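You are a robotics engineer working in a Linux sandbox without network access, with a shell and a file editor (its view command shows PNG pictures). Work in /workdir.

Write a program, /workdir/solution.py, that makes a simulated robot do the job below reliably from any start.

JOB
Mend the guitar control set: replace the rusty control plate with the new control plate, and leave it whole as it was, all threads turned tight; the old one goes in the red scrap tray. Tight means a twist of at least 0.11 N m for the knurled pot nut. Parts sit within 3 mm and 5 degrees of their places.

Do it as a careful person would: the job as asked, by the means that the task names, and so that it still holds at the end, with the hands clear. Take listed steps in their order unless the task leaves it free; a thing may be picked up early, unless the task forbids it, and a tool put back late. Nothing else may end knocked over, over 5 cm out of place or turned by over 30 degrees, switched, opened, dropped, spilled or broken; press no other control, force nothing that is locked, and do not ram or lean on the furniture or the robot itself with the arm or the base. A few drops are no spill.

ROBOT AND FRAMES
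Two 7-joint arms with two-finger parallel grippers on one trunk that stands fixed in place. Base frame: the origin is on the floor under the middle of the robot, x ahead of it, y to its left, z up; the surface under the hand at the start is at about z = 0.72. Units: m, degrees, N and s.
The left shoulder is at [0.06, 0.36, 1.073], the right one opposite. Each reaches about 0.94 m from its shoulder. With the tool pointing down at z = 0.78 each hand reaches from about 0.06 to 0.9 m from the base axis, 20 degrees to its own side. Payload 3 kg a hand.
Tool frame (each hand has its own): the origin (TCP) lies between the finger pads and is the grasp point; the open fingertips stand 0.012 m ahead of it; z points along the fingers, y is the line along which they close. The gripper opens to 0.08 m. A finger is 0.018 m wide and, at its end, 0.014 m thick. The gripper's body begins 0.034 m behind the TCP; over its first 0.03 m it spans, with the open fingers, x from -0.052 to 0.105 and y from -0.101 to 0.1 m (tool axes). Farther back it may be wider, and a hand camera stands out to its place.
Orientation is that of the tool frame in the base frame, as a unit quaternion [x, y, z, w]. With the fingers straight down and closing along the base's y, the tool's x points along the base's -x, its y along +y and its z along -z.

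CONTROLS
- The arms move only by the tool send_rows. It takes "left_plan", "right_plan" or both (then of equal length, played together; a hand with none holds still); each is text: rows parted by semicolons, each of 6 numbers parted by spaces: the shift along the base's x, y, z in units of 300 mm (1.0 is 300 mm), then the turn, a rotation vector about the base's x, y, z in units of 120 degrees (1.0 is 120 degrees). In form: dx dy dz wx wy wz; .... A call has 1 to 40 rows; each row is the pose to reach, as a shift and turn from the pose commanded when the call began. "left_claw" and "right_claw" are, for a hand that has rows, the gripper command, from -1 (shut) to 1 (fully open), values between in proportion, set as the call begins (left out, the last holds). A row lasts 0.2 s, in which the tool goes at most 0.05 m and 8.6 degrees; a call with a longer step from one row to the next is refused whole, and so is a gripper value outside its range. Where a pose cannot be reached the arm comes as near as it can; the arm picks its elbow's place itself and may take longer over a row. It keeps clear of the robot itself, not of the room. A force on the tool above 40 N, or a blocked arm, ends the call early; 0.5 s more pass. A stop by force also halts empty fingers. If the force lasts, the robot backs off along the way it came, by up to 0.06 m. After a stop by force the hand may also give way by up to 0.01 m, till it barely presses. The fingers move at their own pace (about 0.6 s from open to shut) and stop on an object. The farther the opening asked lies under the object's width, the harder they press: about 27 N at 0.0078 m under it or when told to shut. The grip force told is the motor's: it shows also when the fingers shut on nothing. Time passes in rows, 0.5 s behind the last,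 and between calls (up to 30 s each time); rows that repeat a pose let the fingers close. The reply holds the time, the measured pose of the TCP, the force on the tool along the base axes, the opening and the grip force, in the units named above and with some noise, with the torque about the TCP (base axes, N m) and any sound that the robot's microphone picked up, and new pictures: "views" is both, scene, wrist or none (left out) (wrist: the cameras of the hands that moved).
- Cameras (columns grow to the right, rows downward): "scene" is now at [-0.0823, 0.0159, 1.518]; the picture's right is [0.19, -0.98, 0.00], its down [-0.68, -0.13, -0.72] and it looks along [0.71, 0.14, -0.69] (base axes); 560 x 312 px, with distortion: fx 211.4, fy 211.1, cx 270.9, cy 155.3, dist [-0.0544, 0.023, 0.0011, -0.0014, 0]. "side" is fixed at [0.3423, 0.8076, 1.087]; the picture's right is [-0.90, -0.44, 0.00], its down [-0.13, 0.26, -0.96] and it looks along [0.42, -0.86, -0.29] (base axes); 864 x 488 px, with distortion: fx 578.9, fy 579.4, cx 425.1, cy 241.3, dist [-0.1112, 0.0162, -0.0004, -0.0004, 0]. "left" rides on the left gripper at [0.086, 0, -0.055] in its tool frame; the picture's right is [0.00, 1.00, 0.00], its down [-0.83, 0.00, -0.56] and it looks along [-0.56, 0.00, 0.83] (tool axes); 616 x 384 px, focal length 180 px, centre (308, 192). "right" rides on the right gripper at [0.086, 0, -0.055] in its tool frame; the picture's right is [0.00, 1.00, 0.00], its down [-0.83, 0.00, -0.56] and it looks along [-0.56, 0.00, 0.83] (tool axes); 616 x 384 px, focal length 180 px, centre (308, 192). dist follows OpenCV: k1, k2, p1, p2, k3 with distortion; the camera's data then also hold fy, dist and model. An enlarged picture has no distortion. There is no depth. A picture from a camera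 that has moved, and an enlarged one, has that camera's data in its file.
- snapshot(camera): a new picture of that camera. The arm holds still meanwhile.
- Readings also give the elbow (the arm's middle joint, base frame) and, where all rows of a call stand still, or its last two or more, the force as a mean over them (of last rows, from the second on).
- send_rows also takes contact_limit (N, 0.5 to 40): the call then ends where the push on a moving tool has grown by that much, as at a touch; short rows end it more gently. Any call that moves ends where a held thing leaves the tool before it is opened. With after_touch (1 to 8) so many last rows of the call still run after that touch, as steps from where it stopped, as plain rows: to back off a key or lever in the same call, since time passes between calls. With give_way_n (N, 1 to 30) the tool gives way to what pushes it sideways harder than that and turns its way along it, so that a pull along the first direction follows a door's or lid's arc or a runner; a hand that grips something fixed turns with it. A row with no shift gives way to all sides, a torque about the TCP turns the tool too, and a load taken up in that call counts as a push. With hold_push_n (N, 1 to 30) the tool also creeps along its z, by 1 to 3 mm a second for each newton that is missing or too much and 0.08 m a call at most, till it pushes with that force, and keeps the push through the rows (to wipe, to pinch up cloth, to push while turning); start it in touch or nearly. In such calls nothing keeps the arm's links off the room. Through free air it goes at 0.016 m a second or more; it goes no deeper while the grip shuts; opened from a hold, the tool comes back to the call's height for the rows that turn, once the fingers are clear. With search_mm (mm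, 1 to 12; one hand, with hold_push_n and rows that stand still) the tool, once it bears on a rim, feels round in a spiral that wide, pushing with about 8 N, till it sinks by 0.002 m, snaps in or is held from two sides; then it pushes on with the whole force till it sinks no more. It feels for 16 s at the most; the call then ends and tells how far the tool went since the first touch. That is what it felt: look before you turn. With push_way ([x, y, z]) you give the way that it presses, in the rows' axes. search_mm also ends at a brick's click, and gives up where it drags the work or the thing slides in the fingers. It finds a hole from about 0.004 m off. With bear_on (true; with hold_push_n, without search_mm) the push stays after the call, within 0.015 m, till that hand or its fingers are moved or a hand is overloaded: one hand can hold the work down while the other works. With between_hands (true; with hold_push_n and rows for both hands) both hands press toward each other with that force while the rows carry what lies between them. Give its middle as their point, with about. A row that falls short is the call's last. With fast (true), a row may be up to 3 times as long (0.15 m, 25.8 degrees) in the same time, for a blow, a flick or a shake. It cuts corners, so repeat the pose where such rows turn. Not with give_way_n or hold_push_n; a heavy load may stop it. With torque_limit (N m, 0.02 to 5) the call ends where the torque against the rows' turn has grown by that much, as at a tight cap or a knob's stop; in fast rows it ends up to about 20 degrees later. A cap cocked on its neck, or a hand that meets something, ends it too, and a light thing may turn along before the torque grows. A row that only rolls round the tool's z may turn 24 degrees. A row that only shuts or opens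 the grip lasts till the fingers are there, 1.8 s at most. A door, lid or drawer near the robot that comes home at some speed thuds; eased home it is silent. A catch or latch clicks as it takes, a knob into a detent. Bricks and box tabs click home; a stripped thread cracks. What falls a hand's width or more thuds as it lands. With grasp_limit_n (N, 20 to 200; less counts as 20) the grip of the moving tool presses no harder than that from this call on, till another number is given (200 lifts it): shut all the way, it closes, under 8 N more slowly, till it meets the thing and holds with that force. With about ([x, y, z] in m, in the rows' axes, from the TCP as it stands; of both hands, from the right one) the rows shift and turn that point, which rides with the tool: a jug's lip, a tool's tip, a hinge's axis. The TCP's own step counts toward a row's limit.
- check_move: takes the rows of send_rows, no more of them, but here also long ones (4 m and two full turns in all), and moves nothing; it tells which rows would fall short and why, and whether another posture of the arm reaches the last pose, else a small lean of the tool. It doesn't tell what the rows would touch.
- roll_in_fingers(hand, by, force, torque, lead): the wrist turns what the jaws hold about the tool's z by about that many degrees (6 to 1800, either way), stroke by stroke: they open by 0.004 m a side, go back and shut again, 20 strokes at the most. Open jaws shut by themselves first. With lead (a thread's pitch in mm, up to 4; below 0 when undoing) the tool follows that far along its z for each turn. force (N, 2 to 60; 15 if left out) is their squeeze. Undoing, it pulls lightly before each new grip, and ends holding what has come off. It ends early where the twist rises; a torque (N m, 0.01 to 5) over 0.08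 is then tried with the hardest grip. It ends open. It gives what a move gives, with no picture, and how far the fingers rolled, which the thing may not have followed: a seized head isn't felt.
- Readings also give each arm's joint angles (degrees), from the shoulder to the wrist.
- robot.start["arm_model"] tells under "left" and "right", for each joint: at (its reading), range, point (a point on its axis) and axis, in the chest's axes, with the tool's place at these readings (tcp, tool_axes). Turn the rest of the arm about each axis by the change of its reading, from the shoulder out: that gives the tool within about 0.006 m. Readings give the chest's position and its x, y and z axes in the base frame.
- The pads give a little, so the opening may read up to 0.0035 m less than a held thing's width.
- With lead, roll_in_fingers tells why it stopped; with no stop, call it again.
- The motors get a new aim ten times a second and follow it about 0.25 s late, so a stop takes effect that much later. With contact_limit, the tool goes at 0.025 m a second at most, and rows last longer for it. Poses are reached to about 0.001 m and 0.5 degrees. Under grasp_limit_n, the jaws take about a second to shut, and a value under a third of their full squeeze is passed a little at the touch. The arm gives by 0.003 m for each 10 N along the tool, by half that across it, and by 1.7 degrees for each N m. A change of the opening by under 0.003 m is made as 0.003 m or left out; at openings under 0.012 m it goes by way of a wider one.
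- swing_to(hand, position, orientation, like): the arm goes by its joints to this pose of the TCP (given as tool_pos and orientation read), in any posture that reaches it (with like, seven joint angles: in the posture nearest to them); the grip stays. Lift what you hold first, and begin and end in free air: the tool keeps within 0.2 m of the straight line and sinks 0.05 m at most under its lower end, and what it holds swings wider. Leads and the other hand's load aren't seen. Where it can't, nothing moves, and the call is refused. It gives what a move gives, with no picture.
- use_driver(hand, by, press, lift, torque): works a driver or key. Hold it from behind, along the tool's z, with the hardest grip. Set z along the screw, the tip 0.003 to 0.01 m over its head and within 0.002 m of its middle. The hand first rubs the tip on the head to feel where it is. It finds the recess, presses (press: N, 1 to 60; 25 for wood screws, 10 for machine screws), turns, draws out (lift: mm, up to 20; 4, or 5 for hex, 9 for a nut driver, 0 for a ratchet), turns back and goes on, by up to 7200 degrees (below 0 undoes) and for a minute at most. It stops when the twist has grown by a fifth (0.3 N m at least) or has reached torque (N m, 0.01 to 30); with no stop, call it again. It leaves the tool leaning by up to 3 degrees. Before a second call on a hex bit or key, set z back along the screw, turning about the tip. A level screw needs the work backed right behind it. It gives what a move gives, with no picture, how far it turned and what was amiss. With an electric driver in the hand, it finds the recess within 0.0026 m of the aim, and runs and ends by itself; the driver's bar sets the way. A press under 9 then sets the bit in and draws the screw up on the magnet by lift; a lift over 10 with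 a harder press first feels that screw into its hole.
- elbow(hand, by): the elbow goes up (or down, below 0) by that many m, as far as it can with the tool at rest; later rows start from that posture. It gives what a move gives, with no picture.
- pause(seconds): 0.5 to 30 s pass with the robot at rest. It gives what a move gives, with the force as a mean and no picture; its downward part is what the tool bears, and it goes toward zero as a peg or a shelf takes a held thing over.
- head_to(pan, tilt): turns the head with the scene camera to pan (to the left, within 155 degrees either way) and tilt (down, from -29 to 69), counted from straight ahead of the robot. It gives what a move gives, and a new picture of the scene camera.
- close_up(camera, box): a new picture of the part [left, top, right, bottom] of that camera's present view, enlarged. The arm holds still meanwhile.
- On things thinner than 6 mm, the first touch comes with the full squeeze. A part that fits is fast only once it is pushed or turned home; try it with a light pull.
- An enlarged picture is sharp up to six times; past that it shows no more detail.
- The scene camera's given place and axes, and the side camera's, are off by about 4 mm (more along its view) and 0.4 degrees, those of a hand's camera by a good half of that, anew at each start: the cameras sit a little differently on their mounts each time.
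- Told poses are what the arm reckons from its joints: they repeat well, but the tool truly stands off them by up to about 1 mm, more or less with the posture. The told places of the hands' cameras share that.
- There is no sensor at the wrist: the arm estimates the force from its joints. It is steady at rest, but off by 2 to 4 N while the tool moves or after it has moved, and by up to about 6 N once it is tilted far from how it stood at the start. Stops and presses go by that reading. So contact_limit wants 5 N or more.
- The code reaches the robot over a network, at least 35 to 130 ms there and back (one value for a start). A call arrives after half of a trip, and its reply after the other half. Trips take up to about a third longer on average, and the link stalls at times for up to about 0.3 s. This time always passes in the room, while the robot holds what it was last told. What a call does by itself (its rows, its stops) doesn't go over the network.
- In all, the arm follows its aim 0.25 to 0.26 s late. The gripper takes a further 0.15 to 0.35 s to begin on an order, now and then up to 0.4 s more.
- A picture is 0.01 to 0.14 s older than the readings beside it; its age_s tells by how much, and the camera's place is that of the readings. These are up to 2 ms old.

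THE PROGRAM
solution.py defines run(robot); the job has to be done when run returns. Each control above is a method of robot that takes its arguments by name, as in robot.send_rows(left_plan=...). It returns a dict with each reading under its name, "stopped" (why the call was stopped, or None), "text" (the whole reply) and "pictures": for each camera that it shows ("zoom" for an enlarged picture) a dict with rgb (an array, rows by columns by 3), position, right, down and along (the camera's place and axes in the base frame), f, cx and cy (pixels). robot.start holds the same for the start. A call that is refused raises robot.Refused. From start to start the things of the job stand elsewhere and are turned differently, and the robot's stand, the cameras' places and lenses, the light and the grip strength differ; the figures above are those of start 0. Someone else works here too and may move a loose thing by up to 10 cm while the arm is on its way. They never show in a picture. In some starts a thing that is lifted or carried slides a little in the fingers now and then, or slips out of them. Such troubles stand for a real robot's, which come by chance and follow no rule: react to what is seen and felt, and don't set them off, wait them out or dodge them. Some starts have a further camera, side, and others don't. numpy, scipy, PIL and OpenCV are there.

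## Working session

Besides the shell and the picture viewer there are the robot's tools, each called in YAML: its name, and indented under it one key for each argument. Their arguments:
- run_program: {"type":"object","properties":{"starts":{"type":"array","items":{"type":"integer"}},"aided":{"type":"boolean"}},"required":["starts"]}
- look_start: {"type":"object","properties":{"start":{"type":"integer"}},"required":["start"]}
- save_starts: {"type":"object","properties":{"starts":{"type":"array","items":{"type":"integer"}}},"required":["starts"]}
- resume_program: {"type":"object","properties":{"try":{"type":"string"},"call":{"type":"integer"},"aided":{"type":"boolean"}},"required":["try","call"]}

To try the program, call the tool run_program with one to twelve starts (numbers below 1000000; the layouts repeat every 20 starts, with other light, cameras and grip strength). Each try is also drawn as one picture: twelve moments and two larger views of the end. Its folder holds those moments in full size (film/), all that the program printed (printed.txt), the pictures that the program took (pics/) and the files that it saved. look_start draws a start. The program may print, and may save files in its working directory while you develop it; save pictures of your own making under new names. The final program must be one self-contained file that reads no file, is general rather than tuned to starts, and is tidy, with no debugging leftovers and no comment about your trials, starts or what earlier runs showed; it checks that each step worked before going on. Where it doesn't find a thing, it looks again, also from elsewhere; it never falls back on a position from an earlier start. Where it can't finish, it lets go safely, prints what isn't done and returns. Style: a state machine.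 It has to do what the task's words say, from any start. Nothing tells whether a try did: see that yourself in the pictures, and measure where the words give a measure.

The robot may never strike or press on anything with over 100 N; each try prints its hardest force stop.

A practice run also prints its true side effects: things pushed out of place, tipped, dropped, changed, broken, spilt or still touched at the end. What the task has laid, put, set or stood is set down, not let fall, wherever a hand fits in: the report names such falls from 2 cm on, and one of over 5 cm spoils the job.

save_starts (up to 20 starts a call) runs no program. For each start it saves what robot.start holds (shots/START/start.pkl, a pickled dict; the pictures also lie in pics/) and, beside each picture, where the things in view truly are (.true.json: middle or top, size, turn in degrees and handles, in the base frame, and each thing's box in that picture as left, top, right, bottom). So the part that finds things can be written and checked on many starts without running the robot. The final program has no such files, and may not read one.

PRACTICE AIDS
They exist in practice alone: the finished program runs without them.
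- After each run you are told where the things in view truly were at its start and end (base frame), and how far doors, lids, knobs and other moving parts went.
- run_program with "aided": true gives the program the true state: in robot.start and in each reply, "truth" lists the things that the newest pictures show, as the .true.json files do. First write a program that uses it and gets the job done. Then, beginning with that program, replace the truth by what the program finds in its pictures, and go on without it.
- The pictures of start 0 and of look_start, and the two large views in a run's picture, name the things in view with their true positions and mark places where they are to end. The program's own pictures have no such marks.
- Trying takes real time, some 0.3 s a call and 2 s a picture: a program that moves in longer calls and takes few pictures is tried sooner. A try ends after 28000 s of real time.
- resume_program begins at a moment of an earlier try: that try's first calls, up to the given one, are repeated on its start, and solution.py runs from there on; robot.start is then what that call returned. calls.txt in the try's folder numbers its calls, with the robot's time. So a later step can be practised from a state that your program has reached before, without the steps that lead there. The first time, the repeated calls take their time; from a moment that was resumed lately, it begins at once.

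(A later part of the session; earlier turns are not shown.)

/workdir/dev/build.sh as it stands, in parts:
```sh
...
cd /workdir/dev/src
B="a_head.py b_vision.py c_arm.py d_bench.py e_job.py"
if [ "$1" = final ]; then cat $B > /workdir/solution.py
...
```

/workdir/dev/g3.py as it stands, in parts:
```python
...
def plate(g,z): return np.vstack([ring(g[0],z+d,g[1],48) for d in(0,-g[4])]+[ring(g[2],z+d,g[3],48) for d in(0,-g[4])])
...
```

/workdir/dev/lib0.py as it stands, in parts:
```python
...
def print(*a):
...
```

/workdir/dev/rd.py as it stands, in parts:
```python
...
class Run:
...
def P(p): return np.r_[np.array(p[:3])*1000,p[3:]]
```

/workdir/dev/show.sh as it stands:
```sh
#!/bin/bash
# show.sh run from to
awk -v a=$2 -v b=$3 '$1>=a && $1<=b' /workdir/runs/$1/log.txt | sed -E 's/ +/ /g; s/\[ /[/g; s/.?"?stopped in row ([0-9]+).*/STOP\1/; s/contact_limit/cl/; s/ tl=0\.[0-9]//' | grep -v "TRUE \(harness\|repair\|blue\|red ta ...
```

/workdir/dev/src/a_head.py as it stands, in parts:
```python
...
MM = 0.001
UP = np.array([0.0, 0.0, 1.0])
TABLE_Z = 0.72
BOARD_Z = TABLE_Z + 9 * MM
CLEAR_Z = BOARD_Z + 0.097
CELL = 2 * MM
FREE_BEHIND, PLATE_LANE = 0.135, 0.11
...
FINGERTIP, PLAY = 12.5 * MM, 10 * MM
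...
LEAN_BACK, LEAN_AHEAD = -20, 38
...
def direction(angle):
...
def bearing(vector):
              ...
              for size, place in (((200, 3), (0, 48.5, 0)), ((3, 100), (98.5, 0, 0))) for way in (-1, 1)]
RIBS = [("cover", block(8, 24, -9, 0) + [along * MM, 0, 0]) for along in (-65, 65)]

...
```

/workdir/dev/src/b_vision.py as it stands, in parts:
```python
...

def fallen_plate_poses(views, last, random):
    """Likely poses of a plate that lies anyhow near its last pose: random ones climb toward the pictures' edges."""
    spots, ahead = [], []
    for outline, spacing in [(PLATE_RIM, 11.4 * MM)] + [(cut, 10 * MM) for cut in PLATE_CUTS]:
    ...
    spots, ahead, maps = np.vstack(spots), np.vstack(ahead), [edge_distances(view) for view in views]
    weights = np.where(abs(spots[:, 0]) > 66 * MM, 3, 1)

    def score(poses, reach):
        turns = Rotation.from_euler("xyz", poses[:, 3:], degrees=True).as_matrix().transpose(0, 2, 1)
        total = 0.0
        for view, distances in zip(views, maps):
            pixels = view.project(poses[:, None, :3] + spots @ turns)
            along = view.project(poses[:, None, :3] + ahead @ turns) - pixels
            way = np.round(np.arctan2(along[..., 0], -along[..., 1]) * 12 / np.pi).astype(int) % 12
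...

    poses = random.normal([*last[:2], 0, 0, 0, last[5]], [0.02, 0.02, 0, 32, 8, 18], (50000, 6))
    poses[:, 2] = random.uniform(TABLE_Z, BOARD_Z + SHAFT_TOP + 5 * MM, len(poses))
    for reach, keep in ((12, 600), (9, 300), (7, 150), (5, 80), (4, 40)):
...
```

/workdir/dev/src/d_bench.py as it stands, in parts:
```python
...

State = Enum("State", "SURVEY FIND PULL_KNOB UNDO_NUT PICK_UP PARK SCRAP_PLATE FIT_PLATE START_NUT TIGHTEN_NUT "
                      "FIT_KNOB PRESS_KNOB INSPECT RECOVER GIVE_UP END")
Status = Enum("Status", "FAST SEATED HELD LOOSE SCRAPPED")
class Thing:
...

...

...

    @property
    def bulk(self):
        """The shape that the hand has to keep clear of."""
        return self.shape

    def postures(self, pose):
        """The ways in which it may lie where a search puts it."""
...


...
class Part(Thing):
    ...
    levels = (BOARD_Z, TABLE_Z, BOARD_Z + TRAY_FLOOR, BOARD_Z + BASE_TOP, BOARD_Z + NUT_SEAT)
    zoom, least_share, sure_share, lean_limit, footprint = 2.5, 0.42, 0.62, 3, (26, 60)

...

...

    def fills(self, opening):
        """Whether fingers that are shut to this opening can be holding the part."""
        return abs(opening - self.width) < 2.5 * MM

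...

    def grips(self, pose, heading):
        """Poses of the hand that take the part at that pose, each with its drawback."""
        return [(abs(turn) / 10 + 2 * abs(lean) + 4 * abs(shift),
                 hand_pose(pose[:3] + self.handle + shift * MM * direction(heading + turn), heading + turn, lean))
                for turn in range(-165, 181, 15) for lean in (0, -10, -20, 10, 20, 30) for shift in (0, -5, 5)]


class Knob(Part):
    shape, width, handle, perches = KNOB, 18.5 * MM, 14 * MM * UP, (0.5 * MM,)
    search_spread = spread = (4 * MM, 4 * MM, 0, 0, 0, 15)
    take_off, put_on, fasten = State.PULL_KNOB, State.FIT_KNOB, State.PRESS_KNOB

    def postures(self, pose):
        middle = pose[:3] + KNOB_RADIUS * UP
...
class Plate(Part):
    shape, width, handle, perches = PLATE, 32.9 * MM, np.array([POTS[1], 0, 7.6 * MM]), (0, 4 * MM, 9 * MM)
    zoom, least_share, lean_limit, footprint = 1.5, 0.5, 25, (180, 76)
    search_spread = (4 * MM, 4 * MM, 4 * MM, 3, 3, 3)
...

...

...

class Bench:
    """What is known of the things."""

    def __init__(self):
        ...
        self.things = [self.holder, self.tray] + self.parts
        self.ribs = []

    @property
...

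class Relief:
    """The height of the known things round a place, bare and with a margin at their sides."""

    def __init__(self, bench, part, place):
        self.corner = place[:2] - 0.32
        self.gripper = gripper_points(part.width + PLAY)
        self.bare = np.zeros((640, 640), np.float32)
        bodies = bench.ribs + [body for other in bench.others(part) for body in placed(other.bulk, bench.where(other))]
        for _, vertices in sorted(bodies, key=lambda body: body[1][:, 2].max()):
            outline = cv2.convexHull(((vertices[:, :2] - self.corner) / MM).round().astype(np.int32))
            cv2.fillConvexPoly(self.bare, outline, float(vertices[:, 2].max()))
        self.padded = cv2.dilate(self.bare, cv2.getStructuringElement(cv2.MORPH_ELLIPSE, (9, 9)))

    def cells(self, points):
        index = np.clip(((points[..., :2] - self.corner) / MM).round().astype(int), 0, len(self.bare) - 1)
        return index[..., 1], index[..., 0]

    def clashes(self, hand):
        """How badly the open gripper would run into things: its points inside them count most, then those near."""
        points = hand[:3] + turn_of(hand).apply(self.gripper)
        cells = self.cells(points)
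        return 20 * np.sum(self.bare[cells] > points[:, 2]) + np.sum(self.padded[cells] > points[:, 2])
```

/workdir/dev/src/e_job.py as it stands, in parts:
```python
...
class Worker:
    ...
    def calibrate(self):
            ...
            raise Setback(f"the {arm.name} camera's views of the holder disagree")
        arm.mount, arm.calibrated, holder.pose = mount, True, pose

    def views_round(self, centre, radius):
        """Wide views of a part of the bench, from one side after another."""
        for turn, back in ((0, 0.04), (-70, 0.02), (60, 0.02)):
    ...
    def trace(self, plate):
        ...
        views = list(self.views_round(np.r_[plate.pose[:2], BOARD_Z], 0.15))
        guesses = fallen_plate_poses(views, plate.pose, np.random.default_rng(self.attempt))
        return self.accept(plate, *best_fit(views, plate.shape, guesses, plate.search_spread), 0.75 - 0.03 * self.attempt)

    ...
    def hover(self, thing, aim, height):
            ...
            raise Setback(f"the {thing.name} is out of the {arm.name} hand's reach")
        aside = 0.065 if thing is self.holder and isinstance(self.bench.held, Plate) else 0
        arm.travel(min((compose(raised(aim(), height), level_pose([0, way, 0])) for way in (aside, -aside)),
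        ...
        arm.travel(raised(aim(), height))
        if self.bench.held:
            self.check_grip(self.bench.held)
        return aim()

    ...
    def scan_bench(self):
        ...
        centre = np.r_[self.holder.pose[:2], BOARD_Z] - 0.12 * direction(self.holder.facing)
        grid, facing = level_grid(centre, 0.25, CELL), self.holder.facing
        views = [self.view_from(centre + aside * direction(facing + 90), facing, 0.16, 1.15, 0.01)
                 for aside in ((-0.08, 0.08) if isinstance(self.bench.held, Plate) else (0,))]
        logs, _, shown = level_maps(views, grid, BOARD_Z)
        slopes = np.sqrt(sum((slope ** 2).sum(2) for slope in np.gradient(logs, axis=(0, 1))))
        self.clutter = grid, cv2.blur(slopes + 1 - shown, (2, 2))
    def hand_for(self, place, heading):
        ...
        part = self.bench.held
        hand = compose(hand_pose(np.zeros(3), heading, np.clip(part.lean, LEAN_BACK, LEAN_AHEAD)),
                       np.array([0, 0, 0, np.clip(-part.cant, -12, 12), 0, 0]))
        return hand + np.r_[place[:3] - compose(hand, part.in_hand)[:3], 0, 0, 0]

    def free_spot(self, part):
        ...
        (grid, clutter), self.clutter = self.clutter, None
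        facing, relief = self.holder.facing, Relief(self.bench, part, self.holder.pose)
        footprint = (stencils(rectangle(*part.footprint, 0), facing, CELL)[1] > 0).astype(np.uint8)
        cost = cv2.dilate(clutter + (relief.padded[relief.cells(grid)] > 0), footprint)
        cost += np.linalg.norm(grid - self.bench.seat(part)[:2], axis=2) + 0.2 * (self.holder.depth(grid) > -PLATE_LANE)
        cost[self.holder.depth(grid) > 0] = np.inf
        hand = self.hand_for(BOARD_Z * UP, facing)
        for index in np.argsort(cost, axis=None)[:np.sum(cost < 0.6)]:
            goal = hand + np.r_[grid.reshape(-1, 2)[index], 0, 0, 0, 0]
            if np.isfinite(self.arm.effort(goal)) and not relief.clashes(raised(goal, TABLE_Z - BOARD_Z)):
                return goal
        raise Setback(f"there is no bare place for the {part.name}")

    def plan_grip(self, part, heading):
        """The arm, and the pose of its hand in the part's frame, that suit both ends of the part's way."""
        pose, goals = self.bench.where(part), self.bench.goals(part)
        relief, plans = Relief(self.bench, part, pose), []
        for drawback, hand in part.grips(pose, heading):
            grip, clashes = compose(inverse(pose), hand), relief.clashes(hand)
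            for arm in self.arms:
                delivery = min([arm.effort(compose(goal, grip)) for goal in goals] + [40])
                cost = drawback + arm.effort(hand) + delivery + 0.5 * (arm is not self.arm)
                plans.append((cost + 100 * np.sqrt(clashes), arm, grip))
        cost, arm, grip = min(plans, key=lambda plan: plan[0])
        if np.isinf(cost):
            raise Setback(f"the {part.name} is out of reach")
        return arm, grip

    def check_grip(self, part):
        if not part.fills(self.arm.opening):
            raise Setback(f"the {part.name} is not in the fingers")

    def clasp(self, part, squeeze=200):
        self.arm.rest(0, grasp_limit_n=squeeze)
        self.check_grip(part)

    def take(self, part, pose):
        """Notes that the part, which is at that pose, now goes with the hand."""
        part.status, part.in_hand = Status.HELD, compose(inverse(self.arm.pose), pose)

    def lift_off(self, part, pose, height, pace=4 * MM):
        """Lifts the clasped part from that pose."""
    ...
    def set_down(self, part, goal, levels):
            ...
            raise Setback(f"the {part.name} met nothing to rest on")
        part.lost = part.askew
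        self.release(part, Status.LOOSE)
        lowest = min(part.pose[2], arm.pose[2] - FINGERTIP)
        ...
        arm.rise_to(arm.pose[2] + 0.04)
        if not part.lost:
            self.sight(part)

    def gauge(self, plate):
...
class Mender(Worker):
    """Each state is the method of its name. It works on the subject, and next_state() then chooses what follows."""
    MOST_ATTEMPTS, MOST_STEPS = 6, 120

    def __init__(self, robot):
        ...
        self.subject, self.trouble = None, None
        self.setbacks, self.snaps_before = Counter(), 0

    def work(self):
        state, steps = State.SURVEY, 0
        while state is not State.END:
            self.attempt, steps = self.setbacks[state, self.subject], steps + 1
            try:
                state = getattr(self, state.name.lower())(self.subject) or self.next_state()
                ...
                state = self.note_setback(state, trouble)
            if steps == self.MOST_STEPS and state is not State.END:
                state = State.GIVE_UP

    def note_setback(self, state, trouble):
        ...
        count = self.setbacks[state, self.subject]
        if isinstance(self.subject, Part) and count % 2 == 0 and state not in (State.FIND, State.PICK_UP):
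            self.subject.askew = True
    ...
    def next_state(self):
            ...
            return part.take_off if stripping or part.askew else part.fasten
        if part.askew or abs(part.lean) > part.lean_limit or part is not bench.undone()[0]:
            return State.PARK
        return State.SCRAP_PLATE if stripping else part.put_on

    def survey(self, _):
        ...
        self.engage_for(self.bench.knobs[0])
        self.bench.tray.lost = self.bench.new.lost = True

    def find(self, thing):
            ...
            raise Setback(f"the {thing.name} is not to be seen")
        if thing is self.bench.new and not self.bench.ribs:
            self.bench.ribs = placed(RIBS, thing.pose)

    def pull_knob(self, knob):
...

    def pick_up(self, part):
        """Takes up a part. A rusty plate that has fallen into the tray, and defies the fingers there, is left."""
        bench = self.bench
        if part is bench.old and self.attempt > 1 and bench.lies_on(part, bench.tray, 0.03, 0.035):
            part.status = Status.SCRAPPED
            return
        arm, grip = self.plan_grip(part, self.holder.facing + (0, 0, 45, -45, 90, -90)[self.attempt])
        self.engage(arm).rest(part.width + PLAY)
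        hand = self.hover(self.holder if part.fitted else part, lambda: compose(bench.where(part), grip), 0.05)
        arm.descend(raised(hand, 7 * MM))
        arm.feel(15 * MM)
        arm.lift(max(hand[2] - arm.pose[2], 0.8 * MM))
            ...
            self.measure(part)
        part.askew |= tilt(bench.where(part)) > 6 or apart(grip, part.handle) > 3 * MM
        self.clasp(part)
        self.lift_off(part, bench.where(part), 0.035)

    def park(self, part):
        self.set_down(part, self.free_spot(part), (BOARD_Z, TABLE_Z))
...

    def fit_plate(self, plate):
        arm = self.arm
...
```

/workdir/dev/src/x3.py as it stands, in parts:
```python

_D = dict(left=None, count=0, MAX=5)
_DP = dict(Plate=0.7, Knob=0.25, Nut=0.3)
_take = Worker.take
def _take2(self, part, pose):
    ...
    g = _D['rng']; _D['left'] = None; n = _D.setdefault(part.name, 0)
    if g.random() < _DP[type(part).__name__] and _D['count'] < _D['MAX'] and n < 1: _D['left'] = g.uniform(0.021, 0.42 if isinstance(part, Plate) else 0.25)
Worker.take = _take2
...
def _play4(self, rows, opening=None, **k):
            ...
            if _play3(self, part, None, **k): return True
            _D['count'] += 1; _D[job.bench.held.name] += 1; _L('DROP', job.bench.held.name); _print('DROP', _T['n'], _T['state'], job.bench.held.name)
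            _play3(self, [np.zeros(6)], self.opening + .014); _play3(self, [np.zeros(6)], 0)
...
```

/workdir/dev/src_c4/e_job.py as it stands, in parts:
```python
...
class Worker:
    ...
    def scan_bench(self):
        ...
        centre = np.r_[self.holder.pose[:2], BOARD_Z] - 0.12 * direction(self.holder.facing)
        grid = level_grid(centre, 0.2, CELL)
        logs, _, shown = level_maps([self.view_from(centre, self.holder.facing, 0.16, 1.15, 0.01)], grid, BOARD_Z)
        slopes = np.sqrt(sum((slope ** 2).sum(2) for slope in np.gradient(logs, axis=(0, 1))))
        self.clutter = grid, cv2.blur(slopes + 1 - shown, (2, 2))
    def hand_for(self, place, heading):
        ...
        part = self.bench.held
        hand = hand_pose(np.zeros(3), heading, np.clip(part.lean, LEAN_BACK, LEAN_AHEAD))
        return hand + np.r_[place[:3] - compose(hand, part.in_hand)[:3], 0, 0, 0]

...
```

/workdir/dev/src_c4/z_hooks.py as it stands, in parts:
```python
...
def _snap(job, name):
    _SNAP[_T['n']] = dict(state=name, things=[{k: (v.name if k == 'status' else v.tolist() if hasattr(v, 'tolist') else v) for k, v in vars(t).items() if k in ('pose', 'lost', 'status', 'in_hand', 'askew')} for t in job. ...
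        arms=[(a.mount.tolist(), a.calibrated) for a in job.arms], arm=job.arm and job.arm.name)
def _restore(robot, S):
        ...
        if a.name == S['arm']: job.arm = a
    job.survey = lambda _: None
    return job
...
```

```bash
cd /workdir/dev; f() { ./show.sh "$@" | sed -E 's/ Mz=[-0-9.]+//; s/ g=0\.[0-9]//' | grep -E "TRUE (rusty|new)|fit PL|STOP|o=0 \{"; }; echo "# 2"; f 031_start2 210 266 140; echo "# 4"; f 031_start4 312 369 140; echo "# 0"; f 031_start0 234 300 140; echo "# 13"; f 031_start13 354 379 140;  f 031_start13 436 449 140
```

```text
# 2
 213 366.5 TRUE rusty control plate [0.508, -0.065, 0.734] -119.0 11
 217 373.8 fit PLATE [213, 215, 217] q=0.95 [507.5 -64.4 732.6 6.5 5.8 -118.7] d [-0.4 -0.8 0.2 0.2 -0.1 0.2] 
 221 388.1 fit PLATE [221] q=0.97 [507.8 -63.4 732.6 6.5 5.8 -118.7] d [0.3 1. 0. 0. 0. -0. ] 
 229 401.6 fit PLATE [229] q=0.94 [507.9 -63.5 732.6 6.5 5.8 -118.6] d [0.1 -0.1 0. 0. 0. 0.1] 
 233 407.8 r 15 [0. 0. -15. 0. 0. 0.] {'cl': 5} -> [479.7 -115.1 742.1] h=61.0 tl=5.7 w=43.0 F=[-0.9, -3.0, -1.7] STOP3
 235 408.6 TRUE rusty control plate [0.507, -0.065, 0.734] -119.0 11
 235 408.6 fit PLATE [235] q=0.93 [507.9 -63.3 732.6 6.5 5.8 -118.8] d [0. 0.2 0. 0. 0. -0.2] 
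 236 410.4 r 1 [0. 0. 0. 0. 0. 0.] o=0 {'grasp_limit_n': 200} -> [479.7 -115.1 742.2] h=61.0 tl=5.7 w=0.0 g=20.2 F=[-0.6, -2.4, -3.5]
 241 419.5 TRUE rusty control plate [0.498, -0.059, 0.732] -127.0 11
 241 419.5 fit PLATE [241] q=0.27 [507.4 -63.5 732.6 6.5 5.8 -118.1] d [-0.5 -0.2 0. 0. 0. 0.7] 
 249 432.6 fit PLATE [245, 247, 249] q=0.91 [498.3 -58.7 731.5 7. 7.1 -127.1] d [-0.2 -0.4 0.4 -0.7 0.5 0.4] 
 253 446.3 fit PLATE [253] q=0.95 [498.5 -58.2 731.5 7. 7.1 -127.1] d [0.2 0.6 0. 0. 0. 0. ] 
 254 449.0 r 11 [0.2 0.3 -42.9 0.1 -0.1 0.1] {'cl': 9} -> [463.2 -104.8 741.2] h=52.9 w=43.0 F=[-1.0, 0.0, -0.2] STOP10
 259 457.6 fit PLATE [259] q=0.93 [498.3 -58.1 731.5 7. 7.1 -127.1] d [-0.1 0.1 0. 0. 0. 0. ] 
 260 460.3 r 11 [-0. 0.1 -43. 0.1 -0.1 0.1] {'cl': 9} -> [463.3 -104.2 741.3] h=52.9 w=43.0 F=[-0.3, -2.1, -0.6] STOP10
 265 468.8 fit PLATE [265] q=0.93 [498.4 -58. 731.5 7. 7.1 -127.1] d [0.1 0.1 0. 0. 0. 0. ] 
 266 471.5 r 11 [0.1 0.2 -43.6 0.1 -0.1 0.1] {'cl': 9} -> [462.7 -104.9 741.2] h=52.9 w=43.0 F=[0.3, -1.4, -0.7] STOP10
# 4
 312 524.6 l 15 [0. 0. -15. 0. 0. 0.] {'cl': 5} -> [545.1 260.7 741.2] h=-89.8 w=42.6 F=[-0.2, -0.4, 0.1] STOP15
 314 525.4 fit PLATE [314] q=0.85 [544.9 263.6 737.5 -0.8 0.2 -90.1] d [0.2 -0.9 0. 0. 0. -0. ] 
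 315 527.0 l 1 [0. 0. 0. 0. 0. 0.] o=0 {'grasp_limit_n': 200} -> [545.2 260.6 745.2] h=-89.8 w=33.0 g=26.4 F=[-0.1, -0.5, 1.7] 
 317 529.4 TRUE new control plate [0.545, 0.265, 0.774] -90.0 0
 317 529.4 fit PLATE [317] q=0.91 [544.9 264.8 772.6 -1. -0.1 -89.9] d [0.5 1. 0.5 -0.2 -0.3 0.2] 
 319 532.9 l 5 [-14.3 -108.8 0.1 -0. -0.6 -0.1] -> [530.8 152. 826.8] h=-90.2 w=0.0 g=20.9 F=[-0.2, 0.5, 0.3] [STOP5
 323 538.2 TRUE new control plate [0.524, 0.155, 0.735] -85.0 18
 327 545.5 fit PLATE [323, 325, 327] q=0.96 [524.1 154.6 734.2 13.9 -0.5 -85.1] d [-0.1 -0.3 -0.6 0.5 -0.1 -0.2] 
 331 559.6 fit PLATE [331] q=0.79 [524.5 155.1 734.2 13.9 -0.5 -85.1] d [0.5 0.5 0. 0. 0. 0. ] 
 333 563.4 l 11 [-0.4 -0.2 -43.2 0.3 0. -0.3] {'cl': 9} -> [523.2 170.7 752. ] h=-84.8 w=43.0 F=[1.1, -1.1, 0.7] STOP9
 338 571.1 fit PLATE [338] q=0.79 [524.2 154.5 734.2 13.9 -0.5 -85.2] d [-0.3 -0.6 0. 0. 0. -0.1] 
 341 576.1 l 11 [0.1 0.6 -43.7 0.2 -0.3 0.3] {'cl': 9} -> [523.1 170.8 752. ] h=-85.1 w=43.0 F=[-0.5, -0.3, 0.4] STOP9
 346 583.9 fit PLATE [346] q=0.81 [524.4 154.9 734.2 13.9 -0.5 -85.1] d [0.2 0.4 0. 0. 0. 0.1] 
 349 588.8 l 11 [0.6 -0.1 -43.3 -0.4 0.2 -0.1] {'cl': 9} -> [523.6 171.1 752.2] h=-85.1 w=43.0 F=[-0.3, 0.2, 0.0] STOP10
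 354 596.6 fit PLATE [354] q=0.82 [524.6 154.6 734.2 13.9 -0.5 -85.1] d [0.2 -0.3 0. 0. 0. 0. ] 
 355 599.3 l 11 [0. -0. -43.5 0.1 0.2 -0. ] {'cl': 9} -> [523.5 171.1 752.1] h=-85.1 w=43.0 F=[-0.9, 0.1, 0.5] STOP10
 360 607.2 fit PLATE [360] q=0.79 [524.5 154.8 734.2 13.9 -0.5 -85.1] d [-0.1 0.2 0. 0. 0. -0.1] 
 361 609.8 l 11 [-0.1 0. -42.7 0.1 0.2 -0.1] {'cl': 9} -> [523.6 170.9 752.1] h=-85.1 w=43.0 F=[0.6, 0.2, 1.8] STOP10
 366 617.6 fit PLATE [366] q=0.79 [524.5 154.5 734.2 13.9 -0.5 -85.1] d [-0. -0.3 0. 0. 0. 0. ] 
 369 622.5 l 11 [0.5 0.1 -43. 0.1 -0.2 -0.1] {'cl': 9} -> [522.8 170.5 752.6] h=-85.1 w=43.0 F=[0.6, -0.3, 1.2] STOP9
# 0
 237 412.6 TRUE rusty control plate [0.682, 0.105, 0.736] -88.0 158
 241 420.1 fit PLATE [237, 239, 241] q=0.97 [682.8 104.9 734.6 21.8 -0.6 -87.4] d [-0.7 -0.2 -0.1 0.5 -0.4 -0.2] 
 245 435.2 fit PLATE [245] q=0.92 [682.9 104.1 734.6 21.8 -0.6 -87.4] d [0.1 -0.8 0. 0. 0. 0. ] 
 247 438.9 l 11 [-0.1 -0.3 -43. 0.4 -0.2 -0. ] {'cl': 9} -> [683.4 100.3 758.5] h=-87.2 w=43.0 F=[-0.4, 0.8, 1.4] STOP8
 267 476.0 fit PLATE [267] q=0.97 [682.3 106.2 734.6 21.8 -0.6 -87.7] d [-0.6 2.1 0. 0. 0. -0.4] 
 271 481.5 r 11 [0.5 0.2 -43. 0. -0. -0. ] {'cl': 9} -> [685.4 47.6 773.3] h=92.3 tl=6.1 w=42.9 F=[-0.5, 0.1, -0.2] STOP5
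 279 498.4 fit PLATE [279] q=0.95 [683. 105.1 734.6 21.8 -0.6 -87.3] d [0.7 -1.1 0. 0. 0. 0.4] 
 281 502.0 l 11 [-0. 0.3 -43.7 0.1 -0.1 -0.1] {'cl': 9} -> [683.9 100.7 758.7] h=-87.2 w=42.6 F=[-1.4, 0.8, 2.2] STOP8
 286 509.9 fit PLATE [286] q=0.93 [683. 104. 734.6 21.8 -0.6 -87.3] d [0. -1.1 0. 0. 0. 0.1] 
 288 513.5 l 11 [0.2 0.2 -43.2 0.1 -0.1 -0. ] {'cl': 9} -> [683.4 99.4 759.1] h=-87.2 w=43.0 F=[1.4, 0.3, 1.1] STOP8
 296 531.1 fit PLATE [296] q=0.97 [682. 105.9 734.6 21.8 -0.6 -87.8] d [-1. 1.8 0. 0. 0. -0.5] 
 300 536.7 r 11 [-0.4 0.2 -43.3 -0. -0. 0.1] {'cl': 9} -> [684.5 46.4 772.6] h=92.0 tl=2.0 w=43.2 F=[-0.2, 0.0, -1.2] STOP5
# 13
 357 590.8 TRUE new control plate [0.625, 0.145, 0.735] -86.0 19
 361 598.1 fit PLATE [357, 359, 361] q=0.98 [625.5 145.3 733.7 13.3 -0.6 -86. ] d [-0.2 -0. 0.1 1.1 -0.5 0. ] 
 365 612.1 fit PLATE [365] q=0.70 [625.2 144.4 733.7 13.3 -0.6 -86.3] d [-0.4 -0.8 0. 0. 0. -0.3] 
 368 617.7 l 15 [0. 0. -15. 0. 0. 0.] {'cl': 5} -> [623.2 180.3 743. ] h=-86.6 tl=12.1 w=42.9 F=[-1.5, 0.4, -1.8] STOP5
 370 618.5 fit PLATE [370] q=0.66 [625.4 143.5 733.7 13.3 -0.6 -86.2] d [0.2 -1. 0. 0. 0. 0.1] 
 371 620.0 l 1 [0. 0. 0. 0. 0. 0.] o=0 {'grasp_limit_n': 200} -> [625.4 179.6 754. ] h=-86.9 tl=12.0 w=9.9 g=36.1 F=[-1.4, -0.3, 17.7]
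 379 632.4 TRUE new control plate [0.629, 0.144, 0.745] -87.0 90
 379 632.4 fit PLATE [379] q=0.36 [627. 139.6 733.7 13.3 -0.6 -87.5] d [1.6 -3.8 0. 0. 0. -1.3] 
 442 746.8 fit PLATE [438, 440, 442] q=0.74 [643.6 86.9 736.2 -74. -2.4 -90.9] d [0.5 -0.6 -1.8 0.1 -0.7 -0.3] 
```

```bash
cd /workdir/dev && python3 - <<'E'
from sub import sub
import re
A,B,C,D,J='a_head.py','b_vision.py','c_arm.py','d_bench.py','e_job.py'
sub(A,'''RIBS = [''','''LEVER = [("cover", block(28, 6, 41, 62) - [48.2 * MM, 0, 0])]
BOARD = [("cover", block(210, 580, -9, 0) + [10 * MM, 0, 0])]
RIBS = [''')
# vision: keep fallen plates out of other things
sub(B,'def fallen_plate_poses(views, last, random):','def fallen_plate_poses(views, last, scatter, ground):')
sub(B,'''    """Likely poses of a plate that lies anyhow near its last pose: random ones climb toward the pictures' edges."""
''','''    """Likely poses of a plate that lies anyhow near its last pose, above the heights that ground() gives.

    Random poses climb toward the pictures' edges, and the best ones are kept.
    """
''')
sub(B,'''    weights = np.where(abs(spots[:, 0]) > 66 * MM, 3, 1)
''','''    weights, on_rim = np.where(abs(spots[:, 0]) > 66 * MM, 3, 1), (abs(spots[:, 1]) > 6 * MM)
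''')
sub(B,'''        total = 0.0
        for view, distances in zip(views, maps):
            pixels = view.project(poses[:, None, :3] + spots @ turns)
''','''        points = poses[:, None, :3] + spots @ turns
        total = -1.0 * len(views) * (ground(points) > points[..., 2] + reach / 2 * MM) @ on_rim
        for view, distances in zip(views, maps):
            pixels = view.project(points)
''')
sub(B,'''    poses = random.normal([*last[:2], 0, 0, 0, last[5]], [0.02, 0.02, 0, 32, 8, 18], (50000, 6))
''','''    random = np.random.default_rng(0)
    poses = random.normal([*last[:2], 0, 0, 0, last[5]], [scatter, scatter, 0, 32, 8, scatter / MM], (50000, 6))
''')
# bench
sub(D,'SCRAP_PLATE FIT_PLATE START_NUT TIGHTEN_NUT "\n                      "FIT_KNOB','DRAG_PLATE SCRAP_PLATE FIT_PLATE START_NUT "\n                      "TIGHTEN_NUT FIT_KNOB')
sub(D,'''    @property
    def facing(self):''','''    @property
    def bulk(self):
        return self.shape + LEVER

    @property
    def facing(self):''')
s=open('src/'+D).read()
i=s.index('    @property\n    def cant');j=s.index('    def fills(self, opening):\n        """Whether');s=s[:i]+s[j:]
i=s.index('    def fills(self, opening):\n        """A plate');j=s.index('class Bench:')
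s=s[:i]+'''    def grips(self, pose, heading):
        unrolled = pose * [1, 1, 1, 0, 1, 1]
        return [(abs(lean), compose(unrolled, hand_pose(self.handle, way, lean)))
                for way in (0, 180) for lean in range(-16, 17, 2)]

    def touches(self):
        """Poses of the hand that have the shut fingertips on the plate's face, each with its drawback."""
        return [(abs(lean) + abs(along) / 2 + 2 * abs(across),
                 hand_pose(point_on(self.pose, along * MM, across * MM, 2 * MM) + FINGERTIP * UP, self.pose[5] + way, lean))
                for along in (0, -25, 25, 50) for across in (0, -8, 8) for way in range(0, 360, 45) for lean in (0, -15, 15, 30)]


'''+s[j:]
s=s.replace("        self.ribs = []\n","        self.board = self.rack = None\n")
s=s.replace("zoom, least_share, lean_limit, footprint = 1.5, 0.5, 25, (180, 76)","zoom, least_share, lean_limit = 1.5, 0.5, 25")
s=s.replace("zoom, least_share, sure_share, lean_limit, footprint = 2.5, 0.42, 0.62, 3, (26, 60)","zoom, least_share, sure_share, lean_limit = 2.5, 0.42, 0.62, 3")
s=s.replace('"""What is known of the things."""','"""What is known of the things, the board that they stand on and the rack on which the new plate lay."""')
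i=s.index('class Relief:')
s=s[:i]+'''class Relief:
    """The height of what stands round a part at some pose, bare and with a margin at its sides."""

    def __init__(self, bench, part, pose):
        self.corner = pose[:2] - 0.32
        self.floor = placed(part.shape, pose)[-1][1][:, 2].min() + 2.5 * MM
        self.bare = np.full((640, 640), TABLE_Z, np.float32)
        bodies = placed(BOARD, bench.board) + placed(RIBS, bench.rack)
        bodies += [body for other in bench.others(part) for body in placed(other.bulk, bench.where(other))]
        for _, vertices in sorted(bodies, key=lambda body: body[1][:, 2].max()):
            outline = cv2.convexHull(((vertices[:, :2] - self.corner) / MM).round().astype(np.int32))
            cv2.fillConvexPoly(self.bare, outline, float(vertices[:, 2].max()))
        self.padded = cv2.dilate(self.bare, cv2.getStructuringElement(cv2.MORPH_ELLIPSE, (9, 9)))

    def heights(self, points, padded=False):
        index = np.clip(((points[..., :2] - self.corner) / MM).round().astype(int), 0, len(self.bare) - 1)
        return (self.padded if padded else self.bare)[index[..., 1], index[..., 0]]

    def clashes(self, points, pose):
        """How badly a body at that pose runs into things: a point inside them counts 1, a point near them less."""
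        points = pose[:3] + turn_of(pose).apply(points)
        z = np.maximum(points[:, 2], self.floor)
        return np.sum(self.heights(points) > z) + np.sum(self.heights(points, padded=True) > z) / 20
'''
open('src/'+D,'w').write(s)
# job
sub(J,'''        guesses = fallen_plate_poses(views, plate.pose, np.random.default_rng(self.attempt))
''','''        ground = Relief(self.bench, plate, plate.pose).heights
        guesses = fallen_plate_poses(views, plate.pose, (20 + 8 * self.attempt) * MM, ground)
''')
sub(J,'''        grid, facing = level_grid(centre, 0.25, CELL), self.holder.facing
        views = [self.view_from(centre + aside * direction(facing + 90), facing, 0.16, 1.15, 0.01)
                 for aside in ((-0.08, 0.08) if isinstance(self.bench.held, Plate) else (0,))]
        logs, _, shown = level_maps(views, grid, BOARD_Z)
''','''        grid = level_grid(centre, 0.2, CELL)
        logs, _, shown = level_maps([self.view_from(centre, self.holder.facing, 0.16, 1.15, 0.01)], grid, BOARD_Z)
''')
sub(J,'''        hand = compose(hand_pose(np.zeros(3), heading, np.clip(part.lean, LEAN_BACK, LEAN_AHEAD)),
                       np.array([0, 0, 0, np.clip(-part.cant, -12, 12), 0, 0]))
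''','''        hand = hand_pose(np.zeros(3), heading, np.clip(part.lean, LEAN_BACK, LEAN_AHEAD))
''')
sub(J,'aside = 0.065 if','aside = 0.07 if')
s=open('src/'+J).read()
i=s.index('        facing, relief = self.holder.facing, Relief');j=s.index('    def check_grip')
s=s[:i]+'''        facing, relief = self.holder.facing, Relief(self.bench, part, self.holder.pose)
        footprint = (stencils(rectangle(26, 60, 0), facing, CELL)[1] > 0).astype(np.uint8)
        cost = cv2.dilate(clutter + (relief.heights(grid, padded=True) > relief.floor), footprint)
        cost += np.linalg.norm(grid - self.bench.seat(part)[:2], axis=2) + 0.2 * (self.holder.depth(grid) > -PLATE_LANE)
        cost[self.holder.depth(grid) > 0] = np.inf
        hand, gripper = self.hand_for(TABLE_Z * UP, facing), gripper_points(part.width + PLAY)
        for index in np.argsort(cost, axis=None)[:np.sum(cost < 0.8)]:
            goal = hand + np.r_[grid.reshape(-1, 2)[index], 0, 0, 0, 0]
            if np.isfinite(self.arm.effort(goal)) and not relief.clashes(gripper, goal):
                return raised(goal, relief.heights(goal) - TABLE_Z)
        raise Setback(f"there is no bare place for the {part.name}")

    def laying(self, plate, pose):
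        """The easier of the two poses of the hand that have the held plate lie there."""
        return min((compose(goal, inverse(plate.in_hand)) for goal in plate.postures(pose)), key=self.arm.effort)

    def plan_grip(self, part, heading):
        """The arm and its hand's pose in the part's frame that suit both ends of the part's way, and their clashes."""
        pose, goals = self.bench.where(part), self.bench.goals(part)
        relief, gripper, plans = Relief(self.bench, part, pose), gripper_points(part.width + PLAY), []
        for drawback, hand in part.grips(pose, heading):
            grip, clashes = compose(inverse(pose), hand), relief.clashes(gripper, hand)
            for arm in self.arms:
                delivery = min([arm.effort(compose(goal, grip)) for goal in goals] + [40])
                cost = drawback + arm.effort(hand) + delivery + 0.5 * (arm is not self.arm)
                plans.append((cost + 200 * np.sqrt(clashes), arm, grip, clashes))
        cost, *plan = min(plans, key=lambda plan: plan[0])
        if np.isinf(cost):
            raise Setback(f"the {part.name} is out of reach")
        return plan

    def free_shift(self, plate):
        """The shortest slide that takes a plate downhill to where it lies flat and the fingers fit round it."""
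        relief, gripper = Relief(self.bench, plate, plate.pose), gripper_points(plate.width + PLAY + 6 * MM)
        face = np.mgrid[-80:80:33j, -16:16:9j, 4:5].reshape(3, -1).T * MM
        flat = level_pose(np.r_[plate.pose[:2], relief.floor - 2.5 * MM], plate.pose[5])
        downhill = direction(bearing(turn_of(plate.pose).apply(UP))) if plate.rolled else None
        grips = [hand for drawback, hand in plate.grips(flat, 0) if drawback == 0]

        def cost(shift):
            step = np.r_[shift, 0, 0, 0]
            way = sum(relief.clashes(face, plate.pose + share * step) for share in np.linspace(0.1, 1, 8))
            room = min(relief.clashes(gripper, hand + step) + 100 * all(np.isinf(arm.effort(hand + step)) for arm in self.arms)
                       for hand in grips)
            uphill = downhill is not None and shift @ downhill < 12 * MM
            return np.linalg.norm(shift) + 0.1 * (np.sqrt(way) + np.sqrt(relief.clashes(face, flat + step) + room) + uphill)

        return min((length * MM * direction(plate.pose[5] + turn) for length in (15, 25, 35, 50, 70, 95, 125)
                    for turn in range(0, 360, 10)), key=cost)

    def plan_drag(self, plate, shift):
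        """The arm, and its hand's pose in the plate's frame, that slide the plate by that shift."""
        relief, gripper = Relief(self.bench, plate, plate.pose), gripper_points(0)
        end = np.r_[shift[:2], relief.floor - plate.pose[2], 0, 0, 0]
        plans = []
        for drawback, hand in plate.touches():
            clashes = sum(relief.clashes(gripper, hand + share * end) for share in (0, 0.5, 1))
            plans += [(drawback + arm.effort(hand) + arm.effort(hand + end) + 200 * np.sqrt(clashes), arm, hand)
                      for arm in self.arms]
        cost, arm, hand = min(plans, key=lambda plan: plan[0])
        if np.isinf(cost):
            raise Setback(f"the {plate.name} is out of reach")
        return arm, compose(inverse(plate.pose), hand)

'''+s[j:]
open('src/'+J,'w').write(s)
sub(D,'''    def grips(self, pose, heading):
        unrolled''','''    @property
    def rolled(self):
        return abs(self.pose[3]) > 6

    def grips(self, pose, heading):
        unrolled''')
sub(J,'''        part.lost = part.askew
''','')
sub(J,'''        if not part.lost:
            self.sight(part)
''','''        self.sight(part)
''')
sub(J,'''        if thing is self.bench.new and not self.bench.ribs:
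            self.bench.ribs = placed(RIBS, thing.pose)
''','''        if thing is self.bench.new and self.bench.rack is None:
            self.bench.rack = thing.pose
''')
sub(J,'''        self.bench.tray.lost = self.bench.new.lost = True
''','''        self.bench.tray.lost = self.bench.new.lost = True
''')
sub(J,'''        arm.mount, arm.calibrated, holder.pose = mount, True, pose
''','''        arm.mount, arm.calibrated, holder.pose = mount, True, pose
        if self.bench.board is None:
            self.bench.board = level_pose(pose, holder.facing)
''')
s=open('src/'+J).read()
i=s.index('    def pick_up');j=s.index('        self.engage(arm).rest(part.width + PLAY)')
s=s[:i]+'''    def pick_up(self, part):
        """Takes up a part. A rusty plate that has fallen into the tray, and defies the fingers there, is left."""
        bench, drags = self.bench, self.visits[State.DRAG_PLATE, part]
        if part is bench.old and self.attempt + drags > 3 and bench.lies_on(part, bench.tray, 0.03, 0.035):
            part.status = Status.SCRAPPED
            return None
        arm, grip, clashes = self.plan_grip(part, self.holder.facing + (0, 0, 45, -45, 90, -90)[self.attempt])
        if isinstance(part, Plate) and not part.fitted and drags < self.MOST_ATTEMPTS:
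            if clashes >= 1 or part.rolled or drags < self.attempt // 2:
                return State.DRAG_PLATE
'''+s[j:]
i=s.index('    def park');j=s.index('    def fit_plate')
s=s[:i]+'''    def drag_plate(self, plate):
        """Presses the shut fingers on a plate that lies aslant or hemmed in, and slides it toward a better place."""
        shift = self.free_shift(plate)
        shift *= min(1, 0.07 / np.linalg.norm(shift))
        arm, touch = self.plan_drag(plate, shift)
        self.engage(arm).rest(0)
        self.hover(plate, lambda: compose(plate.pose, touch), 0.05)
        if not (arm.lift(-35 * MM, 5 * MM, contact_limit=9) or arm.feel(30 * MM)):
            raise Setback(f"the fingers did not meet the {plate.name}")
        plate.pose, plate.lost = plate.pose + np.r_[0.7 * shift, 0, 0, 0], True
        count = int(np.ceil(np.linalg.norm(shift) / (2 * MM)))
        arm.play(np.outer(np.arange(1, count + 1) / count, np.r_[shift, 0, 0, 0]), hold_push_n=6, push_way=[0, 0, -1])
        arm.rise_to(CLEAR_Z)

    def park(self, part):
        rack = self.bench.rack
        if isinstance(part, Plate):
            self.set_down(part, self.laying(part, rack), [rack[2]])
        else:
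            self.set_down(part, self.free_spot(part), (BOARD_Z, TABLE_Z))

    def scrap_plate(self, plate):
        tray = self.bench.tray

        def aim():
            return self.laying(plate, raised(tray.pose, TRAY_FLOOR))

        self.hover(tray, aim, 0.09)
        if not plate.askew:
            self.gauge(plate)
        self.set_down(plate, aim(), [tray.pose[2] + TRAY_FLOOR])
        if not self.bench.lies_on(plate, tray, 0.02, 0.03):
            raise Setback(f"the {plate.name} is not in the tray")
        plate.status = Status.SCRAPPED

'''+s[j:]
open('src/'+J,'w').write(s)
sub(J,'''        part.askew |= tilt(bench.where(part)) > 6 or apart(grip, part.handle) > 3 * MM
        self.clasp(part)
''','''        self.clasp(part)
        part.askew |= apart(grip, part.handle) > 3 * MM
''')
sub(J,'''        if part.askew or abs(part.lean) > part.lean_limit or part is not bench.undone()[0]:
            return State.PARK
        return State.SCRAP_PLATE if stripping else part.put_on
''','''        if part is bench.old:
            return State.SCRAP_PLATE
        if part.askew or abs(part.lean) > part.lean_limit or part is not bench.undone()[0]:
            return State.PARK
        return part.put_on
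''')
sub(J,'MOST_ATTEMPTS, MOST_STEPS = 6, 120','MOST_ATTEMPTS, MOST_VISITS = 6, 24')
sub(J,'self.setbacks, self.snaps_before = Counter(), 0','self.visits, self.setbacks, self.snaps_before = Counter(), Counter(), 0')
sub(J,'''        state, steps = State.SURVEY, 0
        while state is not State.END:
            self.attempt, steps = self.setbacks[state, self.subject], steps + 1
            try:''','''        state = State.SURVEY
        while state is not State.END:
            self.attempt = self.setbacks[state, self.subject]
            self.visits[state, self.subject] += 1
            if self.visits[state, self.subject] > self.MOST_VISITS:
                state, self.trouble = State.GIVE_UP, "the work goes round in circles"
            try:''')
sub(J,'''            if steps == self.MOST_STEPS and state is not State.END:
                state = State.GIVE_UP
''','')
sub(J,'state not in (State.FIND, State.PICK_UP):','state not in (State.FIND, State.PICK_UP, State.DRAG_PLATE):')
sub(J,'''            if self.bench.held:
                self.park(self.bench.held)
''','''            if self.bench.held is self.bench.old:
                self.scrap_plate(self.bench.old)
            elif self.bench.held:
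                self.park(self.bench.held)
''')
E
python3 - <<'E'
s=open('/workdir/dev/src/x3.py').read()
s=s.replace("_D = dict(left=None, count=0, MAX=5)","_D = dict(left=None, count=0, MAX=99)").replace("Plate=0.7, Knob=0.25, Nut=0.3","Plate=1, Knob=0, Nut=0").replace("n < 1:","n < 3:").replace("g.uniform(0.021, 0.42","g.uniform(0.03, 0.40")
s=s.replace("_D['count'] += 1;","_D['count'] += 1; job.setbacks.clear(); job.visits.clear();")
s+='''
def _stop(self, nut): _print('PLATE FITTED'); self.arm.withdraw(); return State.END
Mender.start_nut = _stop
_dp = Mender.drag_plate
def _dp2(self, plate): _print(' drag', _T['n'], _P(plate.pose)); return _dp(self, plate)
Mender.drag_plate = _dp2
'''
open('/workdir/dev/src/x5.py','w').write(s)
E
sed -i "s/arms=\[(a.mount.tolist(), a.calibrated) for a in job.arms\],/arms=[(a.mount.tolist(), a.calibrated) for a in job.arms], fix=[None if p is None else p.tolist() for p in (job.bench.board, job.bench.rack)],/; s/    job.survey = lambda _: None/    job.survey = lambda _: None; job.bench.board, job.bench.rack = [np.array(p) for p in S['fix']]/" src/z_hooks.py
./build.sh x5.py
cat > p1.py <<'E'
from rd import *
import time
exec(open('src/c_arm.py').read()+open('src/d_bench.py').read()+open('src/e_job.py').read())
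class Rb:
    start={f'{h}_{k}':v for h in('left','right') for k,v in dict(tool_pos=[.42,0,1],orientation=[0,1,0,0],width=.08,grip_force=0,force=[0,0,0]).items()}|{'text':''}
def job_at(run,n,state='pick_up'):
    R=Run(run);k=min(k for k,s in R.snap.items() if k>=n and s['state']==state);S=R.snap[k];job=Mender(Rb)
    for t,d in zip(job.bench.things,S['things']):
        for key,v in d.items(): setattr(t,key,Status[v] if key=='status' else np.array(v) if isinstance(v,list) else v)
    H=job.holder.pose;job.bench.board=level_pose(H,job.holder.facing);job.bench.rack=level_pose(H[:3]+[-.04,.195,.009],-90);job.arm=job.arms[0];return job
if __name__=='__main__':
  for run,n,w in (('031_start2',217,'old'),('031_start4',327,'new'),('031_start0',241,'old'),('031_start13',361,'new'),('031_start13',215,'old'),('031_start0',200,'old'),('031_start9',250,'old')):
    job=job_at(run,n);p=getattr(job.bench,w);t=time.time();arm,grip,cl=job.plan_grip(p,0)
    print(run,P(job.bench.where(p)-np.r_[job.holder.pose[:3],0,0,0]).round(),arm.name,P(grip).round(),cl,end=' ')
    if not p.fitted:
        sh=job.free_shift(p);a,tc=job.plan_drag(p,sh*min(1,.07/np.linalg.norm(sh)));h=compose(p.pose,tc);print('shift',(sh*1000).round(),a.name,(tc[:2]*1000).round(),round(a.heading(h)),round(180-tilt(h)),end=' ')
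    print(round(time.time()-t,1))
E
python3 p1.py
```

```text
1533 /workdir/solution.py
031_start2 [ -77.  -34.    4.    7.    6. -119.] right [  4.   1.   8. 173.  -2.   0.] 2.65 shift [-78. -98.   0.] right [24.  1.] 16 0 1.1
031_start4 [-60.  85.   5.  14.  -0. -85.] left [   4.    2.    7. -166.   16. -176.] 20.35 shift [-35.  35.   0.] left [0. 3.] -40 0 1.1
031_start0 [-52. -15.   6.  22.  -1. -87.] right [  4.   3.   7. 158.   4.  -1.] 34.7 shift [-76. -99.   0.] left [0. 5.] 3 15 1.1
031_start13 [-59.  76.   5.  13.  -1. -86.] left [   4.    2.    7. -167.    0. -180.] 25.2 shift [-39.  58.   0.] left [-25.   3.] -41 0 1.1
031_start13 [  0.   0.  41.   0.   0. -90.] right [   4.   -0.    8. -180.    0.   -0.] 0.0 0.1
031_start0 [  0.   0.  41.   0.   0. -90.] left [   4.    0.    8.  180.   -8. -180.] 0.0 0.1
031_start9 [  0.  -4.  64.  -0.   0. -92.] right [   4.   -0.    8. -180.    0.   -0.] 0.0 shift [ -0. -15.   0.] right [-0. -0.] 88 0 1.1
```

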